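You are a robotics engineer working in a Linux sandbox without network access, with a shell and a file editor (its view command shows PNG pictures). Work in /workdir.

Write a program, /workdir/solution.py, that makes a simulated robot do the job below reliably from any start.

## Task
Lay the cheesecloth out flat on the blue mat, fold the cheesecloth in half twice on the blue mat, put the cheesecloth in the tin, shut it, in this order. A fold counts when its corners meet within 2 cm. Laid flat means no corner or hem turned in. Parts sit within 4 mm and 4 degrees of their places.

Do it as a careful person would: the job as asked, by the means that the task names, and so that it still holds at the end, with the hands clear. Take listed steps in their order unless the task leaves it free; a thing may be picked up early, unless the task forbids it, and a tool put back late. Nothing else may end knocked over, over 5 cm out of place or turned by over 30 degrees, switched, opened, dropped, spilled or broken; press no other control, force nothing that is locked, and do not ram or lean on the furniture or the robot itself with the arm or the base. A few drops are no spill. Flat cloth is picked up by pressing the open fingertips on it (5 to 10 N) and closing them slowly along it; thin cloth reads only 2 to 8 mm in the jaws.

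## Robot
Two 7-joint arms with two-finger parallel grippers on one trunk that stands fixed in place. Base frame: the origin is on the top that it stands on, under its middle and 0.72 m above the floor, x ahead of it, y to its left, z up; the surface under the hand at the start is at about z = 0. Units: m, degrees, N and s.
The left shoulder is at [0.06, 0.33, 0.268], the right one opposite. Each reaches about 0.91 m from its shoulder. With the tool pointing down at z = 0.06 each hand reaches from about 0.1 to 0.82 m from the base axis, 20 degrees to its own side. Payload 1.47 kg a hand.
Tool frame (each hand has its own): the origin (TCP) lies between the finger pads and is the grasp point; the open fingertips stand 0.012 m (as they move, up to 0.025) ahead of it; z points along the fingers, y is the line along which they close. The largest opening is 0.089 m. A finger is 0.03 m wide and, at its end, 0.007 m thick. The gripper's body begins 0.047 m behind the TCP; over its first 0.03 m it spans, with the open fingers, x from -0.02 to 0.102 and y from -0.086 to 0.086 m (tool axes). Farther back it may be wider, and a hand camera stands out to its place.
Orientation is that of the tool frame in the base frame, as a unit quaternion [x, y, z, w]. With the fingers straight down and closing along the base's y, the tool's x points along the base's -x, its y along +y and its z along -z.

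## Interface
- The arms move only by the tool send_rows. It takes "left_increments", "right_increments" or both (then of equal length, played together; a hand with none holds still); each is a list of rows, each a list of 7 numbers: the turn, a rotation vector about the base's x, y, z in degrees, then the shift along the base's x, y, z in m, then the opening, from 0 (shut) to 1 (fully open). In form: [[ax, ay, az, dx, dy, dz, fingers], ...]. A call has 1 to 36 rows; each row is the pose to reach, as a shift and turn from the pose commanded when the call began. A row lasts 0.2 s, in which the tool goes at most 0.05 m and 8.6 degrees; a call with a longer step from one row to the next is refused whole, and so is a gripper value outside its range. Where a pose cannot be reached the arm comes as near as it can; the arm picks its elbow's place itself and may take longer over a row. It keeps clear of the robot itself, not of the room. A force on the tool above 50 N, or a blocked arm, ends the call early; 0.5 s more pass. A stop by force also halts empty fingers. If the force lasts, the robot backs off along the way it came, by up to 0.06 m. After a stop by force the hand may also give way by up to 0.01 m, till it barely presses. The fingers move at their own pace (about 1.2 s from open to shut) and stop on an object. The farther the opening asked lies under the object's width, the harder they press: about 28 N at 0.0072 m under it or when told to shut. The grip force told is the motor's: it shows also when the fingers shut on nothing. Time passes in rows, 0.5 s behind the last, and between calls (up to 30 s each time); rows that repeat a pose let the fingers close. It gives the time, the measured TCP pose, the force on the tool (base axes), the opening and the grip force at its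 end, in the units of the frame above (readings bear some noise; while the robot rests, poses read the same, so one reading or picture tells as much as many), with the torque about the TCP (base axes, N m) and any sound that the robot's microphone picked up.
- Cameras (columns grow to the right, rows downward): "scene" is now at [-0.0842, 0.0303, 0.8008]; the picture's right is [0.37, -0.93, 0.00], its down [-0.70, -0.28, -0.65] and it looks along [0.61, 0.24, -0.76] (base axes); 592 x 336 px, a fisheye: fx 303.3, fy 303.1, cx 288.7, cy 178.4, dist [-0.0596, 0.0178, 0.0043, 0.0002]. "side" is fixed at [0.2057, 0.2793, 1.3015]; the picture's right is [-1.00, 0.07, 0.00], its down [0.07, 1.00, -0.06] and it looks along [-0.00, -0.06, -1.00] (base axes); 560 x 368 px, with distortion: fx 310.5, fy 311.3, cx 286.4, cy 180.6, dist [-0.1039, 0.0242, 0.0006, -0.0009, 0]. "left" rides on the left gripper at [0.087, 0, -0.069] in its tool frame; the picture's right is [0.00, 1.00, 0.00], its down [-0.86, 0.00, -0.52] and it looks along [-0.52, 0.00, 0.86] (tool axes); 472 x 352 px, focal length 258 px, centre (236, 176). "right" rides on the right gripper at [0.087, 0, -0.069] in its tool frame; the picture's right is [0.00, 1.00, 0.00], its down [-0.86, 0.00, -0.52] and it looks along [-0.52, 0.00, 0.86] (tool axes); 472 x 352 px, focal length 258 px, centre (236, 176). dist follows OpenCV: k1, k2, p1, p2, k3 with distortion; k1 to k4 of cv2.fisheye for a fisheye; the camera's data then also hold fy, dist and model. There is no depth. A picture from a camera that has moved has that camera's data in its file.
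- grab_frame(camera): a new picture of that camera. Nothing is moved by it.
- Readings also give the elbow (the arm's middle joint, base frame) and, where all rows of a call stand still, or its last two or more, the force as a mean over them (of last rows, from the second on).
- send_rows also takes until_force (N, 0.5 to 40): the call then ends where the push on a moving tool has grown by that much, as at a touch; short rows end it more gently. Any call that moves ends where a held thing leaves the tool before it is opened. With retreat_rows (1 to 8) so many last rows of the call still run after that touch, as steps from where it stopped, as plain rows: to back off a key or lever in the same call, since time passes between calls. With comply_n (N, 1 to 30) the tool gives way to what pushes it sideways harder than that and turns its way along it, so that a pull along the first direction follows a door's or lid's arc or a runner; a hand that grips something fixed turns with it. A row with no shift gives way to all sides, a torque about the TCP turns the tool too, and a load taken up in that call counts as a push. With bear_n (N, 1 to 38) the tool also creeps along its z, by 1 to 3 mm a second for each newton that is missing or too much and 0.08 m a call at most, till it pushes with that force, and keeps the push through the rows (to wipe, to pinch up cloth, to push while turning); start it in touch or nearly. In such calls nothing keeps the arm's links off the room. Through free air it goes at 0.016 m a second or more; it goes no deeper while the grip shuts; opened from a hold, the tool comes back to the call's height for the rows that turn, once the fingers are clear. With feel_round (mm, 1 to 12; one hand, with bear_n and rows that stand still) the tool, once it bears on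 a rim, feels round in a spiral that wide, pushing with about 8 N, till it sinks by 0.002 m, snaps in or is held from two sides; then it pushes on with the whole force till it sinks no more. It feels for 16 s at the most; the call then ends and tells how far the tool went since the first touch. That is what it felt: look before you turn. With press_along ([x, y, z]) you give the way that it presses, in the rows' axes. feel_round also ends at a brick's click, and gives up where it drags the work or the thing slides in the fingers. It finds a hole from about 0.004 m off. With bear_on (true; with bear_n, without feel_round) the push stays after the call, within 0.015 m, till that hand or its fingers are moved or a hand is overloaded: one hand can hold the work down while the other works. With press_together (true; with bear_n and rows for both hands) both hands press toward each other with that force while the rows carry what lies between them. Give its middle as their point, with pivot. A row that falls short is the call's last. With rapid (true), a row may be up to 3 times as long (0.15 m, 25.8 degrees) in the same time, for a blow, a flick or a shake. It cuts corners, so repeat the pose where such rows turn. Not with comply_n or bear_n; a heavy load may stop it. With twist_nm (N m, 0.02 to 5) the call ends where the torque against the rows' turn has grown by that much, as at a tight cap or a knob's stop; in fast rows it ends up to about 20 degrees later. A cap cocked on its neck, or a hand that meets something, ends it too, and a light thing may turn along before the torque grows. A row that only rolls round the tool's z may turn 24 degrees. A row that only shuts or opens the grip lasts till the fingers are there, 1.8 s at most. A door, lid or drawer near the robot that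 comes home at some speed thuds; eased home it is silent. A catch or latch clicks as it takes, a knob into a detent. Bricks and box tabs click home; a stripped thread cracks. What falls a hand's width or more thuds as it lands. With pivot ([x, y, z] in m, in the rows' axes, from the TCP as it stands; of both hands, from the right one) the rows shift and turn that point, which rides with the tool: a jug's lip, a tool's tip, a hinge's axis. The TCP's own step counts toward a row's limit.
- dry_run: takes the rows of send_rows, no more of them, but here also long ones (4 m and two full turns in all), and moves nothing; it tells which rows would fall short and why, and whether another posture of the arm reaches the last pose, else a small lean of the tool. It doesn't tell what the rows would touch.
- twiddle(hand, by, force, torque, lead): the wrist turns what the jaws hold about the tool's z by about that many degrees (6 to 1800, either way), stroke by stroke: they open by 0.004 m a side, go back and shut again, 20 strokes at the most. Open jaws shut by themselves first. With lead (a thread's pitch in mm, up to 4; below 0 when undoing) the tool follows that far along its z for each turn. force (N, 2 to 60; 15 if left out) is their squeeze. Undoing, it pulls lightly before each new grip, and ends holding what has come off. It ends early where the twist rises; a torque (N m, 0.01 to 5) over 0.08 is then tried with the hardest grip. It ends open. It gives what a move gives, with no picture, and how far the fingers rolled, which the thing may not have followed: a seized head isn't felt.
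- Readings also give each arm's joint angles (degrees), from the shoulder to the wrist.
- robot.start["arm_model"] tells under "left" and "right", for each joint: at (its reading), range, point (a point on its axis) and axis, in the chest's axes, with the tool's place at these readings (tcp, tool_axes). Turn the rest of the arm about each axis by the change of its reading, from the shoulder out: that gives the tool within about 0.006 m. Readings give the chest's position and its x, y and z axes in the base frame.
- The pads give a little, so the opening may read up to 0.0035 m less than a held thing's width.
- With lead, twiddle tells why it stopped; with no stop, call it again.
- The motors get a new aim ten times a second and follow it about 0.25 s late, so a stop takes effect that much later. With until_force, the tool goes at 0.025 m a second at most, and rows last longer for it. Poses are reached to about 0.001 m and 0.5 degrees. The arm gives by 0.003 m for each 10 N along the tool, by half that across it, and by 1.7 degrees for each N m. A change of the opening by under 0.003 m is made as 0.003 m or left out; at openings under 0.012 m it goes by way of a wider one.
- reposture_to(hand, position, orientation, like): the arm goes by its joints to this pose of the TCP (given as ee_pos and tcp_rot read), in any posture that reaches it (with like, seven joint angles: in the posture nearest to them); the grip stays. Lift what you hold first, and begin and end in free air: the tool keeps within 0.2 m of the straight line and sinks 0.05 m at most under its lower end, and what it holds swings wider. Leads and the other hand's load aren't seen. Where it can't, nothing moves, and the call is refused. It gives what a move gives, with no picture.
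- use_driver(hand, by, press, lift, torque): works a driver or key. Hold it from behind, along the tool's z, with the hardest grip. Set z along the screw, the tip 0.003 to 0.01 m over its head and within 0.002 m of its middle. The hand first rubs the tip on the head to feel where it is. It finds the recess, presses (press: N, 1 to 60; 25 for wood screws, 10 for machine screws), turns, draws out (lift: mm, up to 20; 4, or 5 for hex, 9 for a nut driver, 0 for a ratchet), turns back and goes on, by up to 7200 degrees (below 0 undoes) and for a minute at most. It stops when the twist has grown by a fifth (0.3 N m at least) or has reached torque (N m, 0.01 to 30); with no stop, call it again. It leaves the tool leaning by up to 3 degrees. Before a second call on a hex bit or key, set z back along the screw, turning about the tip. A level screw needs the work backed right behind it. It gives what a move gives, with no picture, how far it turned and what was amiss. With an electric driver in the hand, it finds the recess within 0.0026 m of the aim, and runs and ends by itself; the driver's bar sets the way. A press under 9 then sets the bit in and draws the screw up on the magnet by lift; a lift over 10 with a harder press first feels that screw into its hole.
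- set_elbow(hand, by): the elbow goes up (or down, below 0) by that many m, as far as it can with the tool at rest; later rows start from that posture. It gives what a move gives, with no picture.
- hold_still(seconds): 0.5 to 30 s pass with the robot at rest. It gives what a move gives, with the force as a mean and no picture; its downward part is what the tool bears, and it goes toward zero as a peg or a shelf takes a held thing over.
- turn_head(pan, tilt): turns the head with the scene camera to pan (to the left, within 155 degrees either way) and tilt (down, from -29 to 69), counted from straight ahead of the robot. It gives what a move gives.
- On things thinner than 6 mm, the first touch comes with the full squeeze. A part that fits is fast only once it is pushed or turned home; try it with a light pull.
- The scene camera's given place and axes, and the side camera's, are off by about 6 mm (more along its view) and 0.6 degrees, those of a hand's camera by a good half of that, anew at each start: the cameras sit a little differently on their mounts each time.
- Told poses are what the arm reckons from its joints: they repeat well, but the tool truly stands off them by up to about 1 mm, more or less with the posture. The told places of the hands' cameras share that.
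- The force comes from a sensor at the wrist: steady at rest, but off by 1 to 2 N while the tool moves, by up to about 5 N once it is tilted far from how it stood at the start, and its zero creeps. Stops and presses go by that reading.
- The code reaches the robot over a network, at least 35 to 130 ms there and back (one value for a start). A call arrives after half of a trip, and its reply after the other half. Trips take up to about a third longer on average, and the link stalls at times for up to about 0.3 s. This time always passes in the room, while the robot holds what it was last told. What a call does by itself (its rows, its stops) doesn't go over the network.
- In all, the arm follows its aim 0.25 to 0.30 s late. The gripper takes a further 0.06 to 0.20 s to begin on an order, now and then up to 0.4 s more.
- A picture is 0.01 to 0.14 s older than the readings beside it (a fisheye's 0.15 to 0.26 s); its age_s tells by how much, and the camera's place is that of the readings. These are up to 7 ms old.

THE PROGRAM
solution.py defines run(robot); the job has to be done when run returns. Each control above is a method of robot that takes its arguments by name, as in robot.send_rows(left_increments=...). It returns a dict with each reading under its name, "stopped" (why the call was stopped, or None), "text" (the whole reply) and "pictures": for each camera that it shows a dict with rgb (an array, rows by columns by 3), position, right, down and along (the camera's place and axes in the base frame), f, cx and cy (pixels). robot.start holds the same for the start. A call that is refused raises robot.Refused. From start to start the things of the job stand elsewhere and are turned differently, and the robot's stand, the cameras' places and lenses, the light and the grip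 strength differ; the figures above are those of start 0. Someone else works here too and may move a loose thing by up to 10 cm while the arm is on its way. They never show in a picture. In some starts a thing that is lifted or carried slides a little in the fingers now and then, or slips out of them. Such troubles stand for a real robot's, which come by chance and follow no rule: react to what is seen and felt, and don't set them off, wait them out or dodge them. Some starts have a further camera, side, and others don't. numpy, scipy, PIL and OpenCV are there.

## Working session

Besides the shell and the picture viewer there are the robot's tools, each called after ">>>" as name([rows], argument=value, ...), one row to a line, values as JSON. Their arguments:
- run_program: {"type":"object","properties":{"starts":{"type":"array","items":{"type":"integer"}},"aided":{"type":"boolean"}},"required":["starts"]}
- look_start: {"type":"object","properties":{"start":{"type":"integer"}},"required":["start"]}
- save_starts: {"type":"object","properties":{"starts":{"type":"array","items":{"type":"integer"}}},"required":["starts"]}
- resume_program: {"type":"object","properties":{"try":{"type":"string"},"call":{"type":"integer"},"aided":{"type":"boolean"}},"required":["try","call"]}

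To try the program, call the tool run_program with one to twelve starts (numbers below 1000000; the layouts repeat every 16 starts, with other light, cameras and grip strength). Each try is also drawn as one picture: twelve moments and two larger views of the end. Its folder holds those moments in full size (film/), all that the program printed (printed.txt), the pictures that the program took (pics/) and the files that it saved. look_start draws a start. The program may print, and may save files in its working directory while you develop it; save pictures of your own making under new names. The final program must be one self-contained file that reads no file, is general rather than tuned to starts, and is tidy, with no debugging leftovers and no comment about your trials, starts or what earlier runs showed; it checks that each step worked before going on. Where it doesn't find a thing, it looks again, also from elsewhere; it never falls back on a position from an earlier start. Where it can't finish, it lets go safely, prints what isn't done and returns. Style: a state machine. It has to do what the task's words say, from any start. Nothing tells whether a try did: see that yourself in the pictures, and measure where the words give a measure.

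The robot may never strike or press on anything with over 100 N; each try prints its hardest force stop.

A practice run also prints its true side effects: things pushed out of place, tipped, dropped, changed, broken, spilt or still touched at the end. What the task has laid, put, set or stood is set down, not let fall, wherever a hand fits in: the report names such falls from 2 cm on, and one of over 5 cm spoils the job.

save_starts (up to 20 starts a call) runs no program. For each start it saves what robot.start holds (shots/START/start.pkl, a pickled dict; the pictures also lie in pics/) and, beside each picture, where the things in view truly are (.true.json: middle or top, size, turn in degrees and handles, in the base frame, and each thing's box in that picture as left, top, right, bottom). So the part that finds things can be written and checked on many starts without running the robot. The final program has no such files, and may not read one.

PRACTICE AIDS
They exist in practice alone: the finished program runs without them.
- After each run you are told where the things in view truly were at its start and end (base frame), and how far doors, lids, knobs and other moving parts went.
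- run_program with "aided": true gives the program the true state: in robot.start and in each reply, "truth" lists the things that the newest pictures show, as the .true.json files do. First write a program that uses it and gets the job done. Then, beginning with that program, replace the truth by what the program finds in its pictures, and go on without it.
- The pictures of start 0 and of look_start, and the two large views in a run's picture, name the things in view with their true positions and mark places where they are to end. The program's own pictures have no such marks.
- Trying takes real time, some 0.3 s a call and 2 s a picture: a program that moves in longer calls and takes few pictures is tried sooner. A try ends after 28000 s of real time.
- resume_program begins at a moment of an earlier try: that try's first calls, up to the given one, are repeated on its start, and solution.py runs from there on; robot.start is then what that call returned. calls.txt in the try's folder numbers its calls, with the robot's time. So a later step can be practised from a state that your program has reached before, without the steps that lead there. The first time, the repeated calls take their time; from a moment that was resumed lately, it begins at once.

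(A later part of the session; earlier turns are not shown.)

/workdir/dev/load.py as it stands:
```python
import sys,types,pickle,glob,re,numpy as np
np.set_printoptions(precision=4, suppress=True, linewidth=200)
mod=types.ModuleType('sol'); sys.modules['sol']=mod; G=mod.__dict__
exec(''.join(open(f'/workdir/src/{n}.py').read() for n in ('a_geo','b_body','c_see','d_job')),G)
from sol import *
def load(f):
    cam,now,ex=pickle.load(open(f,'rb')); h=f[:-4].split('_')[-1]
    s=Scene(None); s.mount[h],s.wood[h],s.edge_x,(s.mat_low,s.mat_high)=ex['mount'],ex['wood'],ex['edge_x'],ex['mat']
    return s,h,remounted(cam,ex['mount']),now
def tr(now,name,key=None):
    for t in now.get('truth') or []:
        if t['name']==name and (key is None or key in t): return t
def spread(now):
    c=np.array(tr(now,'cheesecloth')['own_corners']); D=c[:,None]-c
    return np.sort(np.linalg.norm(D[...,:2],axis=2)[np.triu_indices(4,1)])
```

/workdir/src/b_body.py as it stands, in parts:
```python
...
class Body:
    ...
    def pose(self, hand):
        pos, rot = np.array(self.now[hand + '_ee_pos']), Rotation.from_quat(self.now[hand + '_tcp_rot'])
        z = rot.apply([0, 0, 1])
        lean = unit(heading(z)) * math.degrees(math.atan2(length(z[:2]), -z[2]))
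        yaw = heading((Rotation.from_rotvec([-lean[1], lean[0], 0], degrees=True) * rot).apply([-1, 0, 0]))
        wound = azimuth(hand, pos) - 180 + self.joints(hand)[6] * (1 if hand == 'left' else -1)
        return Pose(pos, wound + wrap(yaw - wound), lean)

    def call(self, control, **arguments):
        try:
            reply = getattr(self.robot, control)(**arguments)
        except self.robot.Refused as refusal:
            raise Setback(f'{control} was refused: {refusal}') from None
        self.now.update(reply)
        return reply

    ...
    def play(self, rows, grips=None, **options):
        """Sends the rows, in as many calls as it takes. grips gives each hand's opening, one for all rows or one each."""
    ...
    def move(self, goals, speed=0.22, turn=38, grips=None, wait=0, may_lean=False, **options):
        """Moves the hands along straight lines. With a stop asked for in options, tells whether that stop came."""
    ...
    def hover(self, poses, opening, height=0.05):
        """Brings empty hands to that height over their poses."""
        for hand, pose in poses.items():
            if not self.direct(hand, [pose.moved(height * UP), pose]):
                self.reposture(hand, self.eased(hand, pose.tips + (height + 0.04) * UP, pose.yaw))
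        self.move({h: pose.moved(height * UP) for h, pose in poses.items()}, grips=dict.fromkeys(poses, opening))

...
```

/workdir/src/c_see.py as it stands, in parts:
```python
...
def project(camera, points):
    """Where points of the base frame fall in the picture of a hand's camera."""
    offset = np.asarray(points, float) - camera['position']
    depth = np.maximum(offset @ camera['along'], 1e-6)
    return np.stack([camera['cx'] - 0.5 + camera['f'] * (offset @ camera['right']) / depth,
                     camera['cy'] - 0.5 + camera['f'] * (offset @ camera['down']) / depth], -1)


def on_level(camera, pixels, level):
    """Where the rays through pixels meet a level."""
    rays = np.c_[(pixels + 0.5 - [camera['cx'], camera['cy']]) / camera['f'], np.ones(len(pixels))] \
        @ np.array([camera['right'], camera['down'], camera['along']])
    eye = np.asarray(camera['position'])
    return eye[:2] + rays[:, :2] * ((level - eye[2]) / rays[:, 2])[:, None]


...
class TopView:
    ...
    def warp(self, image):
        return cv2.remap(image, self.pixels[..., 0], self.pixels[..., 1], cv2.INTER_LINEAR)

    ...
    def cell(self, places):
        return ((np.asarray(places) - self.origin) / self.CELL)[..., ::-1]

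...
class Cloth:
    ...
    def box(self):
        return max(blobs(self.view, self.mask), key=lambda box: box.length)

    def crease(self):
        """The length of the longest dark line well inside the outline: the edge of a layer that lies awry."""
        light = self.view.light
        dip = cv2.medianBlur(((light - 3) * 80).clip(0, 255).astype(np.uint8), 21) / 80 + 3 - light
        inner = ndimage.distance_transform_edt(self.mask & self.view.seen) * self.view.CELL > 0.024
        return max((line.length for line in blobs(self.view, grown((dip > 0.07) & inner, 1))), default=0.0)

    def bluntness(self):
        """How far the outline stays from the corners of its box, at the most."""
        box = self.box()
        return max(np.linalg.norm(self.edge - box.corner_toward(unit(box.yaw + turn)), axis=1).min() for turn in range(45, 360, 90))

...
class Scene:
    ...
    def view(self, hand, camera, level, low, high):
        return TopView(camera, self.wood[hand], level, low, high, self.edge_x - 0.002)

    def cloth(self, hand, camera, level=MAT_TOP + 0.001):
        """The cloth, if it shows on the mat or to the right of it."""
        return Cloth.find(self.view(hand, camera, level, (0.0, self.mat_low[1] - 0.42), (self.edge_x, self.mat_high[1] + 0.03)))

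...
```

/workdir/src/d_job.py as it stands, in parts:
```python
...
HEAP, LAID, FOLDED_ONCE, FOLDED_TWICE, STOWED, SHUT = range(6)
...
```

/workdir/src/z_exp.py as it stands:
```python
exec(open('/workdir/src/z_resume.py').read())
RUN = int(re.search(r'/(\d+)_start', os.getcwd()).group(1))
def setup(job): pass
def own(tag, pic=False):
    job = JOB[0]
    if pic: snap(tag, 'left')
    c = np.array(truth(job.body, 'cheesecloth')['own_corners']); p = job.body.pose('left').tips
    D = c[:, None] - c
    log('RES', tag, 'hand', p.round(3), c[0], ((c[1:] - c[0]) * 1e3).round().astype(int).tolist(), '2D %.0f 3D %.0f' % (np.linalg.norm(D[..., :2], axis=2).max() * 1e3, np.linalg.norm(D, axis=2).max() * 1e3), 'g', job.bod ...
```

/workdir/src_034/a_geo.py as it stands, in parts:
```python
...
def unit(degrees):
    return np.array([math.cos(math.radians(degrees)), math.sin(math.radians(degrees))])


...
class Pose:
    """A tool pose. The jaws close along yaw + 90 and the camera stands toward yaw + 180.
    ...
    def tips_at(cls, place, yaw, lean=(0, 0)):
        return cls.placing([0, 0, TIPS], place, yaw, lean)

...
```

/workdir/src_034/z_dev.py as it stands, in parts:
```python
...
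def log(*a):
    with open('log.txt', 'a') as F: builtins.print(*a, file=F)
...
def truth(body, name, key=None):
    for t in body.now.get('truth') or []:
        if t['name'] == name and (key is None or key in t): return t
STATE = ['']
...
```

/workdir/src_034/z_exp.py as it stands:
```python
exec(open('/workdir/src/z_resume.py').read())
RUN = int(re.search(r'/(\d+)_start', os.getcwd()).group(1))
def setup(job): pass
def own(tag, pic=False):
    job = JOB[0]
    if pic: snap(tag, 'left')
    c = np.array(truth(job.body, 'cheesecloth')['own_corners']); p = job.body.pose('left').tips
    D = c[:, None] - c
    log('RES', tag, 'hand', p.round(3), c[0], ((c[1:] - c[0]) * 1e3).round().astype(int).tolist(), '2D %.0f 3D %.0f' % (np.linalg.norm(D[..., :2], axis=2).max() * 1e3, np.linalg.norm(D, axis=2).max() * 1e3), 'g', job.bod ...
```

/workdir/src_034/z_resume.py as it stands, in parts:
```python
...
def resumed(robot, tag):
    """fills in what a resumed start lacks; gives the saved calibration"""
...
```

View /tmp/m1.png

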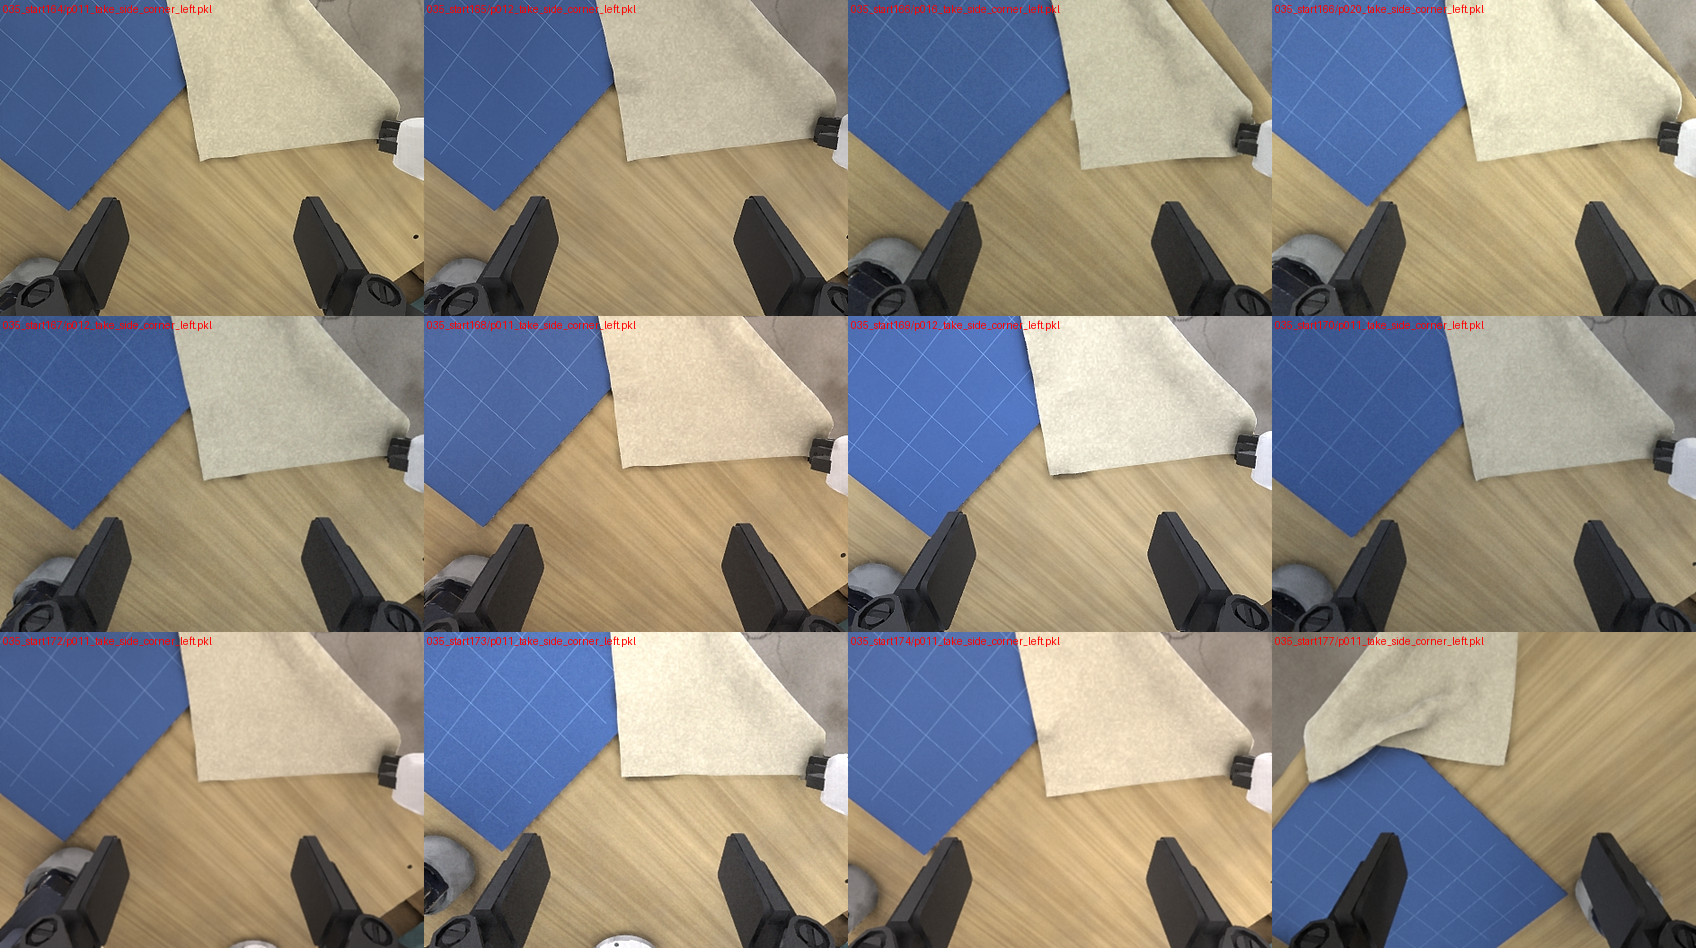

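```bash
cd /workdir/dev; python3 - <<'E'
from load import *
from PIL import Image, ImageDraw
ims=[]
fs=['035_start164/p017','035_start165/p018','035_start166/p026','035_start167/p018','035_start168/p017','035_start169/p018','035_start170/p017','035_start173/p017','035_start174/p017','034_start153/p017','034_start155/p020','034_start151/p018']
for f in fs:
    f=glob.glob('/workdir/runs/'+f+'*')[0]
    s,h,cam,now=load(f); c=s.cloth(h,cam); b=c.box()
    v=s.view(h,cam,0.008,b.middle-0.105,b.middle+0.105)
    rgb=cv2.resize(v.warp(cam['rgb']),None,fx=2,fy=2,interpolation=cv2.INTER_CUBIC)
    rgb=((rgb.astype(float)/np.median(rgb[150:250,150:250]))**2*150).clip(0,255).astype(np.uint8)
    im=Image.fromarray(rgb); d=ImageDraw.Draw(im); d.text((2,2),f[14:26]+' %.0f  %.3f %.3f fill %.3f cr %.3f bl %.3f'%(spread(now)[-1]*1e3,b.length,b.width,c.area/b.length/b.width,c.crease(),c.bluntness()),fill=(255,255,0))
    for k,p in enumerate(tr(now,'cheesecloth')['own_corners']):
        q=v.cell(on_level(cam,project(cam,np.array([p])),0.008)[0])*2; d.text(tuple(q-3),str(k),fill=(255,0,0))
    ims.append(im)
w,h=ims[0].size; W=Image.new('RGB',(w*4,h*3))
for i,im in enumerate(ims): W.paste(im,((i%4)*w,(i//4)*h))
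W.save('/tmp/m1.png')
E
```

```text
(no output)
```

View /tmp/m1.png

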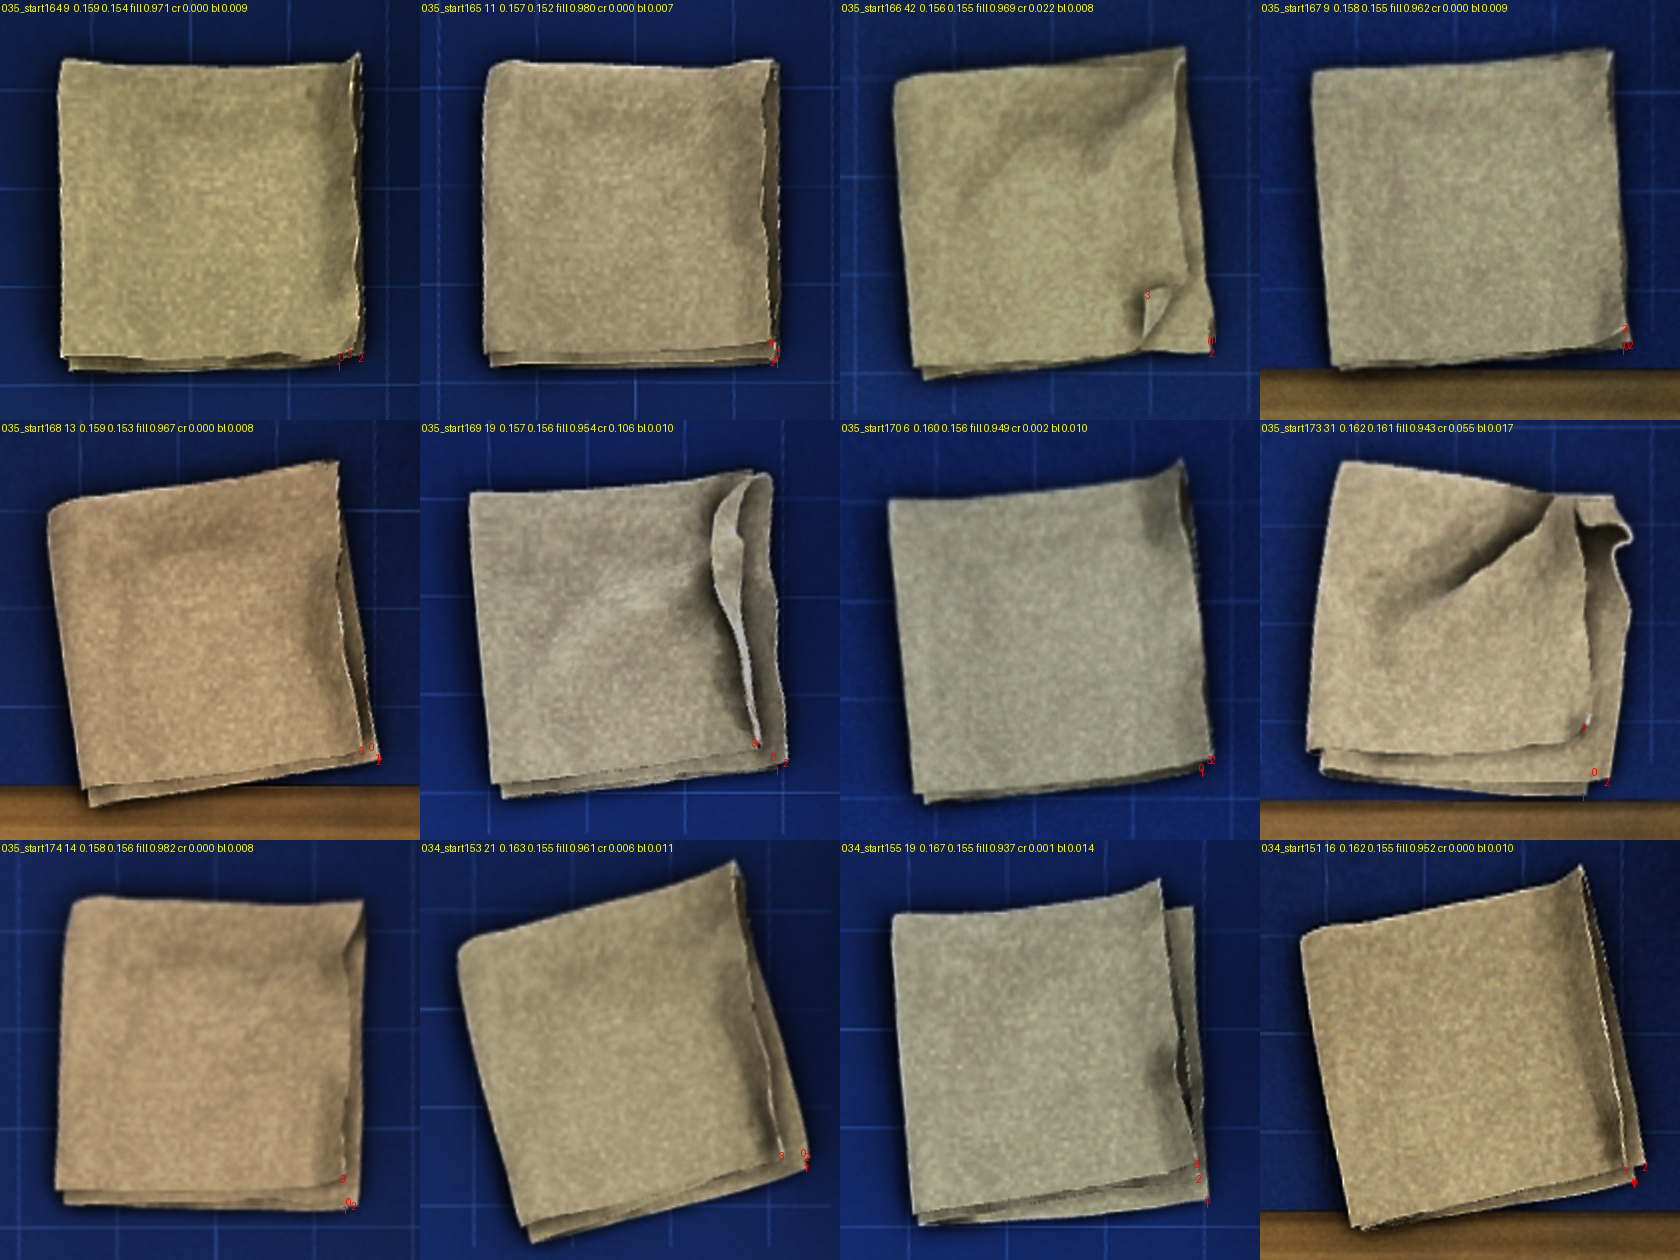

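```bash
cd /workdir; cat src/z_resume.py; cat > src/x13.py <<'E'
exec(open('/workdir/src/z_exp.py').read())
def _run(robot):
    job = self = resumed(robot, '035'); job.stage = FOLDED_TWICE; STATE[0] = 'x'
    body, fingers, scene = self.body, self.fingers, self.scene
    own('start', True)
    tip = np.array(truth(body, 'cheesecloth')['own_corners'])[2, :2]; out = unit(45)
    P = lambda d, z: Pose.tips_at([*(tip + out * d), z], -225)
    body.hover({'left': P(-0.03, 0.012)}, 0.0)
    def stroke(z):
        body.move({'left': [P(-0.035, 0.04), P(-0.035, z)]}, speed=0.1); body.move({'left': P(-0.01, z)}, speed=0.04)
    for force, seconds in ((8, 1), (25, 1), (36, 1), (8, 30), (25, 30)):
        stroke(0.013)
        for d in (-0.012, -0.018, -0.024) if seconds == 1 else (-0.014,):
            body.move({'left': [P(d, 0.014)]}, speed=0.04)
            body.play({'left': [body.pose('left')] * 8}, bear_n=force, bear_on=True); own(f'on {force} {d}')
            body.call('hold_still', seconds=seconds)
            body.move({'left': [P(d, 0.014)]}, speed=0.04)
        body.move({'left': P(-0.02, 0.05)}); own(f'up {force} {seconds}')
    body.call('hold_still', seconds=30); own('rest', True)
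    os.system('grep RES log.txt | cut -c1-150 >> printed.txt')
E
sh build.sh x13; grep "== stow" runs/035_start167/log.txt; sed -n 98,102p runs/035_start167/calls.txt | cut -c1-120
```

```text
import glob
def resumed(robot, tag):
    """fills in what a resumed start lacks; gives the saved calibration"""
    n = start_no(); first = pickle.load(open(f'/workdir/shots/{n if os.path.exists(f"/workdir/shots/{n}") else n % 16}/start.pkl', 'rb'))
    pk = {f: pickle.load(open(f, 'rb')) for f in sorted(glob.glob(f'/workdir/runs/{tag}_start{n}/p0*.pkl')) if 'survey' not in f}
    t = robot.start.get('time')
    now = min((p[1] for p in pk.values()), key=lambda x: abs(x['time'] - t))
    for k, v in {**first, **now}.items(): robot.start.setdefault(k, v)
    job = Job(robot); s = job.scene
    for f, p in pk.items():
        h = f[:-4].split('_')[-1]; s.mount[h], s.wood[h], s.edge_x, (s.mat_low, s.mat_high) = p[2]['mount'], p[2]['wood'], p[2]['edge_x'], p[2]['mat']
    job.surveyed = True; job.body.elbow_limit = s.mat_high[0] - 0.58
    job.cloth_at = np.array(truth(job.body, 'cheesecloth')['centre'][:2]) if truth(job.body, 'cheesecloth') else (s.mat_low + s.mat_high) / 2
    return job
def spread(body):
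    c = np.array(truth(body, 'cheesecloth')['own_corners']); d = np.linalg.norm(c[:, None] - c, axis=2).max()
    return f'spread {d*1e3:.0f} rel {((c - c[c[:, 2].argmin()]) * 1e3).round().astype(int).tolist()}'
217.2 == stow (stage 3; call 100)
98 215.8 s send_rows
99 217.2 s send_rows
100 217.3 s grab_frame
101 220.4 s send_rows
102 220.5 s grab_frame
```

```bash
cd /workdir; ls; ls src runs | head -80; wc -l src/*.py; cat build.sh
```

```text
build.sh
dev
pics
runs
shots
solution.py
src
src_011
src_018
src_020
src_029
src_034
start0
runs:
002_start0
003_start0
003_start1
003_start2
003_start3
003_start4
003_start5
003_start6
003_start7
004_start1
005_start0
005_start16
005_start19
005_start3
005_start32
005_start35
005_start4
005_start48
005_start5
005_start51
005_start6
005_start7
006_start0
006_start3
006_start4
006_start5
006_start6
006_start7
007_start0
007_start16
007_start32
007_start48
007_start64
007_start80
008_start0
008_start1
008_start2
008_start3
008_start4
008_start6
009_start0
009_start1
009_start13
009_start2
009_start3
009_start4
010_start0
010_start1
010_start13
010_start2
010_start3
010_start4
011_start0
011_start1
011_start13
011_start2
011_start3
011_start4
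012_start0
013_start1
013_start2
013_start3
013_start4
013_start5
013_start6
014_start1
014_start2
014_start3
014_start4
014_start5
014_start6
015_start2
015_start3
015_start4
015_start5
015_start6
015_start7
018_start101
018_start102
   154 src/a_geo.py
   197 src/b_body.py
   459 src/c_see.py
   654 src/d_job.py
    67 src/x1.py
    47 src/x10.py
    81 src/x11.py
    31 src/x12.py
    20 src/x13.py
   110 src/x2.py
    95 src/x3.py
     6 src/x4.py
    47 src/x5.py
    30 src/x6.py
     6 src/x7.py
    41 src/x8.py
    42 src/x9.py
    71 src/z_dev.py
     9 src/z_exp.py
    18 src/z_resume.py
  2185 total
cat src/a_geo.py src/b_body.py src/c_see.py src/d_job.py src/z_dev.py src/$1.py > solution.py
```

```bash
cd /workdir; cat src/a_geo.py src/b_body.py
```

```text
"""Lays a cheesecloth flat on the mat, folds it twice, puts it in the tin and shuts the tin."""
import math
from dataclasses import dataclass, replace

import cv2
import numpy as np
from scipy import ndimage, optimize
from scipy.spatial.transform import Rotation

HANDS = ('left', 'right')
OTHER = {'left': 'right', 'right': 'left'}
SHOULDER = {'left': np.array([0.06, 0.33]), 'right': np.array([0.06, -0.33])}
JAW = 0.0887                                # widest opening
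TIPS = 0.025                                # from the TCP to the shut fingertips
EYE = np.array([0.087, 0.0, -0.069])        # the hand camera in the tool frame
MOUNT_PLAY = np.array([0.003, 0.003, 0.004, 0.006, 0.006, 0.006])     # how far off its mount may be, m and rad
HAND_BALLS = np.array([[0, -0.035, -0.06, 0.033], [0, 0.035, -0.06, 0.033], [0, 0, -0.11, 0.045], [0.075, 0, -0.08, 0.033],
                       [0.045, 0, -0.12, 0.025], [0, 0, -0.17, 0.043], [0, 0, -0.24, 0.048]])      # x, y, z, radius
UP = np.array([0.0, 0.0, 1.0])
FINGERS_DOWN = Rotation.from_quat([0, 1, 0, 0])

MAT_TOP = 0.003
CLOTH_SIDE = 0.298
TIN_SIDE, TIN_RIM = 0.216, 0.05
LID_SIDE, LID_TOP, LID_SHUT = 0.224, 0.019, 0.056       # its top on the table and on the tin


class Setback(Exception):
    """A step did not go as planned; the job looks again and goes on from what it sees."""


# ---------------------------------------------------------------- geometry

def unit(degrees):
    return np.array([math.cos(math.radians(degrees)), math.sin(math.radians(degrees))])


def heading(v):
    return math.degrees(math.atan2(v[1], v[0]))


def wrap(degrees, period=360):
    return (degrees + period / 2) % period - period / 2


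def length(v):
    return float(np.linalg.norm(v))


def direction(v):
    return v / length(v)


def cross(a, b):
    return a[..., 0] * b[..., 1] - a[..., 1] * b[..., 0]


def azimuth(hand, point):
    return heading(np.asarray(point)[:2] - SHOULDER[hand])


def relief(hand, point, way=None):
    """The lean that eases the arm: fingertips inward at a point near the shoulder, outward at a far one.
    With way, the lean keeps to that line."""
    outward = unit(azimuth(hand, point))
    if way is not None:
        outward = way * math.copysign(1, way @ outward)
    return outward if length(np.asarray(point)[:2] - SHOULDER[hand]) > 0.45 else -outward


def wrist_yaw(hand, point, yaw):
    """The same yaw, counted within the range that the wrist has at that point."""
    middle = azimuth(hand, point) - 180
    return middle + wrap(yaw - middle)


class Pose:
    """A tool pose. The jaws close along yaw + 90 and the camera stands toward yaw + 180.
    lean is a level vector that says where the fingertips point; its length is in degrees."""

    def __init__(self, pos, yaw, lean=(0, 0)):
        self.pos, self.yaw, self.lean = np.array(pos, float), float(yaw), np.array(lean, float)
        self.rot = Rotation.from_rotvec([self.lean[1], -self.lean[0], 0], degrees=True) \
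            * Rotation.from_euler('z', self.yaw, degrees=True) * FINGERS_DOWN

    @classmethod
    def placing(cls, tool_point, place, yaw, lean=(0, 0)):
        """The pose that brings a point of the tool to a place."""
        pose = cls(place, yaw, lean)
        return pose.moved(-pose.rot.apply(tool_point))

    @classmethod
    def tips_at(cls, place, yaw, lean=(0, 0)):
        return cls.placing([0, 0, TIPS], place, yaw, lean)

    @property
    def tips(self):
        return self.pos + self.rot.apply([0, 0, TIPS])

    def moved(self, shift):
        return Pose(self.pos + shift, self.yaw, self.lean)

    def toward(self, other, share):
        return Pose(self.pos + (other.pos - self.pos) * share, self.yaw + (other.yaw - self.yaw) * share,
                    self.lean + (other.lean - self.lean) * share)

    def angle_to(self, other):
        return math.degrees((other.rot * self.rot.inv()).magnitude())

    def room_to(self, other):
        """The space between two hands at these poses."""
        mine, theirs = (pose.pos + pose.rot.apply(HAND_BALLS[:, :3]) for pose in (self, other))
        return (np.linalg.norm(mine[:, None] - theirs, axis=2) - HAND_BALLS[:, 3:] - HAND_BALLS[:, 3]).min()


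class ArmModel:
    """Foresees the joint angles and the elbow's place, which the robot picks by itself."""

    def __init__(self, hand, model, chest):
        self.hand, self.zero = hand, np.radians(model['at'])
        self.points, self.tcp = np.array(model['point']) + chest, np.array(model['tcp']) + chest
        self.axes = np.array([direction(np.array(axis)) for axis in model['axis']])
        self.tool = np.array(model['tool_axes']).T

    def forward(self, joints):
        """The TCP, the tool's axes, and a point on and the axis of each joint."""
        turn, shift, points, axes = np.eye(3), np.zeros(3), [], []
        for point, axis, angle in zip(self.points, self.axes, joints - self.zero):
            points.append(turn @ point + shift)
            axes.append(turn @ axis)
            step = cv2.Rodrigues(axis * angle)[0]
            turn, shift = turn @ step, shift + turn @ (point - step @ point)
        return turn @ self.tcp + shift, turn @ self.tool, np.array(points), np.array(axes)

    def solve(self, joints, pose, steps, movable=1.0):
        """The joints (degrees) that reach the pose with the least change, the elbow, and what error is left."""
        joints, goal = np.radians(joints), pose.rot.as_matrix()
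        for _ in range(steps):
            tcp, tool, points, axes = self.forward(joints)
            error = np.r_[pose.pos - tcp, 0.3 * cv2.Rodrigues(goal @ tool.T)[0].ravel()]
            if length(error) < 5e-4:
                break
            jacobian = np.vstack([np.cross(axes, tcp - points).T, 0.3 * axes.T]) * movable
            change = jacobian.T @ np.linalg.solve(jacobian @ jacobian.T + 1e-5 * np.eye(6), error)
            joints = joints + change / max(1, length(change) / 0.6)
        return np.degrees(joints), points[3], length(error)

    def upright(self, pose):
        """The posture for a pose that has the elbow straight above the line from shoulder to wrist."""
        side = -1 if self.hand == 'left' else 1
        bearing = azimuth(self.hand, pose.pos - pose.rot.apply([0, 0, 0.25]))
        guess = [side * bearing, 0, 0, 120, 0, 60, -side * (pose.yaw - bearing + 180)]
        return self.solve(guess, pose, 14, np.array([1, 1, 0, 1, 1, 1, 1]))


# ---------------------------------------------------------------- the arms

class Body:
    """Moves the arms. It keeps them from stretching fully, winding up, or backing an elbow into the room."""
    ROW = 0.2

    def __init__(self, robot):
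        self.robot, self.now = robot, dict(robot.start)
        chest = np.array(robot.start['chest position'])
        self.model = {h: ArmModel(h, robot.start['arm_model'][h], chest) for h in HANDS}
        self.grip = {h: min(1.0, self.gap(h) / JAW) for h in HANDS}
        self.elbow_limit = -0.05

    def gap(self, hand):
        return self.now[hand + '_finger_gap']

    def joints(self, hand):
        return self.now[hand + '_joint angles']

    def pose(self, hand):
        pos, rot = np.array(self.now[hand + '_ee_pos']), Rotation.from_quat(self.now[hand + '_tcp_rot'])
        z = rot.apply([0, 0, 1])
        lean = unit(heading(z)) * math.degrees(math.atan2(length(z[:2]), -z[2]))
        yaw = heading((Rotation.from_rotvec([-lean[1], lean[0], 0], degrees=True) * rot).apply([-1, 0, 0]))
        wound = azimuth(hand, pos) - 180 + self.joints(hand)[6] * (1 if hand == 'left' else -1)
        return Pose(pos, wound + wrap(yaw - wound), lean)

    def call(self, control, **arguments):
        try:
            reply = getattr(self.robot, control)(**arguments)
        except self.robot.Refused as refusal:
            raise Setback(f'{control} was refused: {refusal}') from None
        self.now.update(reply)
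        return reply

    def picture(self, camera):
        return self.call('grab_frame', camera=camera)['pictures'][camera]

    def sound(self, posture, spare=0.0):
        """Whether a posture keeps within the limits; spare (0 to 1) asks for room beyond them."""
        joints, elbow, error = posture
        return (error < 0.004 and 20 + 30 * spare < joints[3] < 178 - 8 * spare and abs(joints[6]) < 174 - 4 * spare
                and elbow[0] > max(self.elbow_limit + 0.04, -0.04) * spare + self.elbow_limit * (1 - spare))

    def easy(self, hand, pose, spare=1.0):
        return (pose.pos + pose.rot.apply(EYE))[0] > self.elbow_limit and self.sound(self.model[hand].upright(pose), spare)

    def eased(self, hand, place, yaw, way=None, lean=(0, 0), spare=1.0):
        """The fingertips at a place, the tool leaning no more than the arm needs: along way, or else radially."""
        for more in range(0, 50, 5):
            pose = Pose.tips_at(place, yaw, lean + more * relief(hand, place, way))
            if self.easy(hand, pose, spare):
                return pose
        raise Setback(f'the {hand} hand does not reach {np.round(place, 2)}')

    def route(self, goals, speed, turn):
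        """Rows for each hand through its poses; the hands pass their poses together."""
        goals = {h: g if isinstance(g, list) else [g] for h, g in goals.items()}
        last, rows = {h: self.pose(h) for h in goals}, {h: [] for h in goals}
        for i in range(max(map(len, goals.values()))):
            ahead = {h: g[min(i, len(g) - 1)] for h, g in goals.items()}
            seconds = max(max(length(ahead[h].pos - last[h].pos) / speed,
                              math.hypot(ahead[h].yaw - last[h].yaw, length(ahead[h].lean - last[h].lean)) / turn)
                          for h in goals)
            count = max(1, math.ceil(seconds / self.ROW - 0.01))
            for h in goals:
                rows[h] += [last[h].toward(ahead[h], k / count) for k in range(1, count + 1)]
            last = ahead
        return rows

    def passable(self, hand, rows):
        joints = self.joints(hand)
        for pose in rows:
            posture = self.model[hand].solve(joints, pose, 4)
            joints = posture[0]
            if not self.sound(posture):
                return False
        return True

    def apart(self, rows):
        """Whether the hands keep clear of each other."""
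        here = {hand: self.pose(hand) for hand in HANDS}
        count = len(next(iter(rows.values())))
        least = min(0.012, here['left'].room_to(here['right']) - 0.002)
        return all(left.room_to(right) > least for left, right in zip(*(rows.get(h, [here[h]] * count) for h in HANDS)))

    def relieved(self, hand, rows):
        """The same path of the fingertips, the tool leaning by as much more as the arm needs to pass."""
        rise = np.minimum(1, 3 * np.arange(1, len(rows) + 1) / len(rows))
        for more in range(0, 35, 5):
            for shares in (np.minimum(rise, np.r_[rise[-2::-1], 0]), rise):
                leaning = [Pose.tips_at(pose.tips, pose.yaw, pose.lean + more * share * relief(hand, pose.tips))
                           for pose, share in zip(rows, shares)]
                if self.passable(hand, leaning):
                    return leaning
        return rows

    def play(self, rows, grips=None, **options):
        """Sends the rows, in as many calls as it takes. grips gives each hand's opening, one for all rows or one each."""
        count = len(next(iter(rows.values())))
        grips = {h: np.broadcast_to((grips or {}).get(h, self.grip[h]), count) for h in rows}
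        done = 0
        while done < count:
            starts = {h: self.pose(h) for h in rows}
            end = min(count, done + 36)
            end = next((i for i in range(done + 1, end) if any(abs(rows[h][i].yaw - starts[h].yaw) > 150 for h in rows)), end)
            increments = {h + '_increments': [[*(pose.rot * starts[h].rot.inv()).as_rotvec(degrees=True).tolist(),
                                               *(pose.pos - starts[h].pos).tolist(), float(grip)]
                                              for pose, grip in zip(rows[h][done:end], grips[h][done:end])] for h in rows}
            self.grip.update({h: float(grips[h][end - 1]) for h in rows})
            reply = self.call('send_rows', **increments, **options)
            if reply['stopped']:
                break
            done = end
        return reply

    def move(self, goals, speed=0.22, turn=38, grips=None, wait=0, may_lean=False, **options):
        """Moves the hands along straight lines. With a stop asked for in options, tells whether that stop came."""
        rows = self.route(goals, speed, turn)
        if may_lean:
            rows = self.route({h: self.relieved(h, poses) for h, poses in rows.items()}, min(0.24, 1.5 * speed), turn)
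        for hand, poses in rows.items():
            if not self.passable(hand, poses):
                raise Setback(f'the {hand} arm cannot go straight to {poses[-1].pos.round(2)}')
            poses += poses[-1:] * wait
        if not self.apart(rows):
            raise Setback('the hands would come too near each other')
        stopped = self.play(rows, grips, **options)['stopped']
        if stopped and not options:
            raise Setback(stopped)
        for hand, poses in rows.items():
            if not options and length(poses[-1].pos - self.pose(hand).pos) > 0.015:
                raise Setback(f'the {hand} hand fell short of {poses[-1].pos.round(2)}')
        return bool(stopped)

    def direct(self, hand, poses):
        """Whether the hand had best go through the poses in straight lines, rather than take a new posture."""
        here, rows = self.pose(hand), self.route({hand: poses}, 0.22, 38)
        return (length(poses[0].pos - here.pos) < 0.35 and abs(poses[0].yaw - here.yaw) < 65 and abs(self.joints(hand)[2]) < 25
                and self.passable(hand, rows[hand]) and self.apart(rows))

    def reposture(self, hand, pose):
        posture = self.model[hand].upright(pose)
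        if not self.sound(posture):
            raise Setback(f'the {hand} hand does not reach {pose.pos.round(2)}')
        self.call('reposture_to', hand=hand, position=pose.pos.tolist(), orientation=pose.rot.as_quat().tolist(),
                  like=posture[0].tolist())

    def go(self, hand, pose):
        """Takes an empty hand to a pose, from free air to free air, and opens it."""
        if self.direct(hand, [pose]):
            self.move({hand: pose}, grips={hand: 1.0})
            return
        self.reposture(hand, pose)
        if self.grip[hand] < 0.95:
            self.set_grips({hand: 1.0})

    def hover(self, poses, opening, height=0.05):
        """Brings empty hands to that height over their poses."""
        for hand, pose in poses.items():
            if not self.direct(hand, [pose.moved(height * UP), pose]):
                self.reposture(hand, self.eased(hand, pose.tips + (height + 0.04) * UP, pose.yaw))
        self.move({h: pose.moved(height * UP) for h, pose in poses.items()}, grips=dict.fromkeys(poses, opening))

    def withdraw(self, hands):
        """Lifts open hands clear, and away from their own arm's foot where they are close to it."""
        goals = {}
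        for hand in hands:
            here = self.pose(hand)
            away = np.r_[unit(azimuth(hand, here.tips)), 0] * max(0, 0.16 - length(here.tips[:2] - SHOULDER[hand]))
            goals[hand] = [here.moved(0.035 * UP + 0.3 * away), self.eased(hand, here.tips + 0.09 * UP + away, here.yaw)]
        self.move(goals, may_lean=True)

    def park(self, hand):
        pose = Pose.tips_at([0.38, 0.56, 0.2], -150) if hand == 'left' else Pose.tips_at([0.40, -0.42, 0.2], -180)
        if length(pose.pos - self.pose(hand).pos) > 0.02:
            self.go(hand, pose)

    def set_grips(self, grips):
        self.call('send_rows', **{h + '_increments': [[0] * 6 + [grip]] for h, grip in grips.items()})
        self.grip.update(grips)

    def view_pose(self, hand, point, height, yaws=None):
        """An easy pose from which the hand's camera, that high up, has the point in the part of its picture above the fingers."""
        here, options = self.pose(hand), []
        for yaw in yaws if yaws is not None else [here.yaw, *range(-360, 0, 45)]:
            yaw = wrist_yaw(hand, point, yaw)
            for lean in (15, 0, 30, -15):
                eye = np.r_[point[:2] - unit(yaw) * height * math.tan(math.radians(22 - lean)), height]
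                pose = Pose.placing(EYE, eye, yaw, -unit(yaw) * lean)
                options.append((abs(yaw - here.yaw) + 3 * abs(lean - 12) + 200 * length(pose.pos - here.pos), pose))
        for _, pose in sorted(options, key=lambda option: option[0]):
            if self.easy(hand, pose):
                return pose
        raise Setback(f'the {hand} camera cannot be brought over {np.round(point, 2)}')
```

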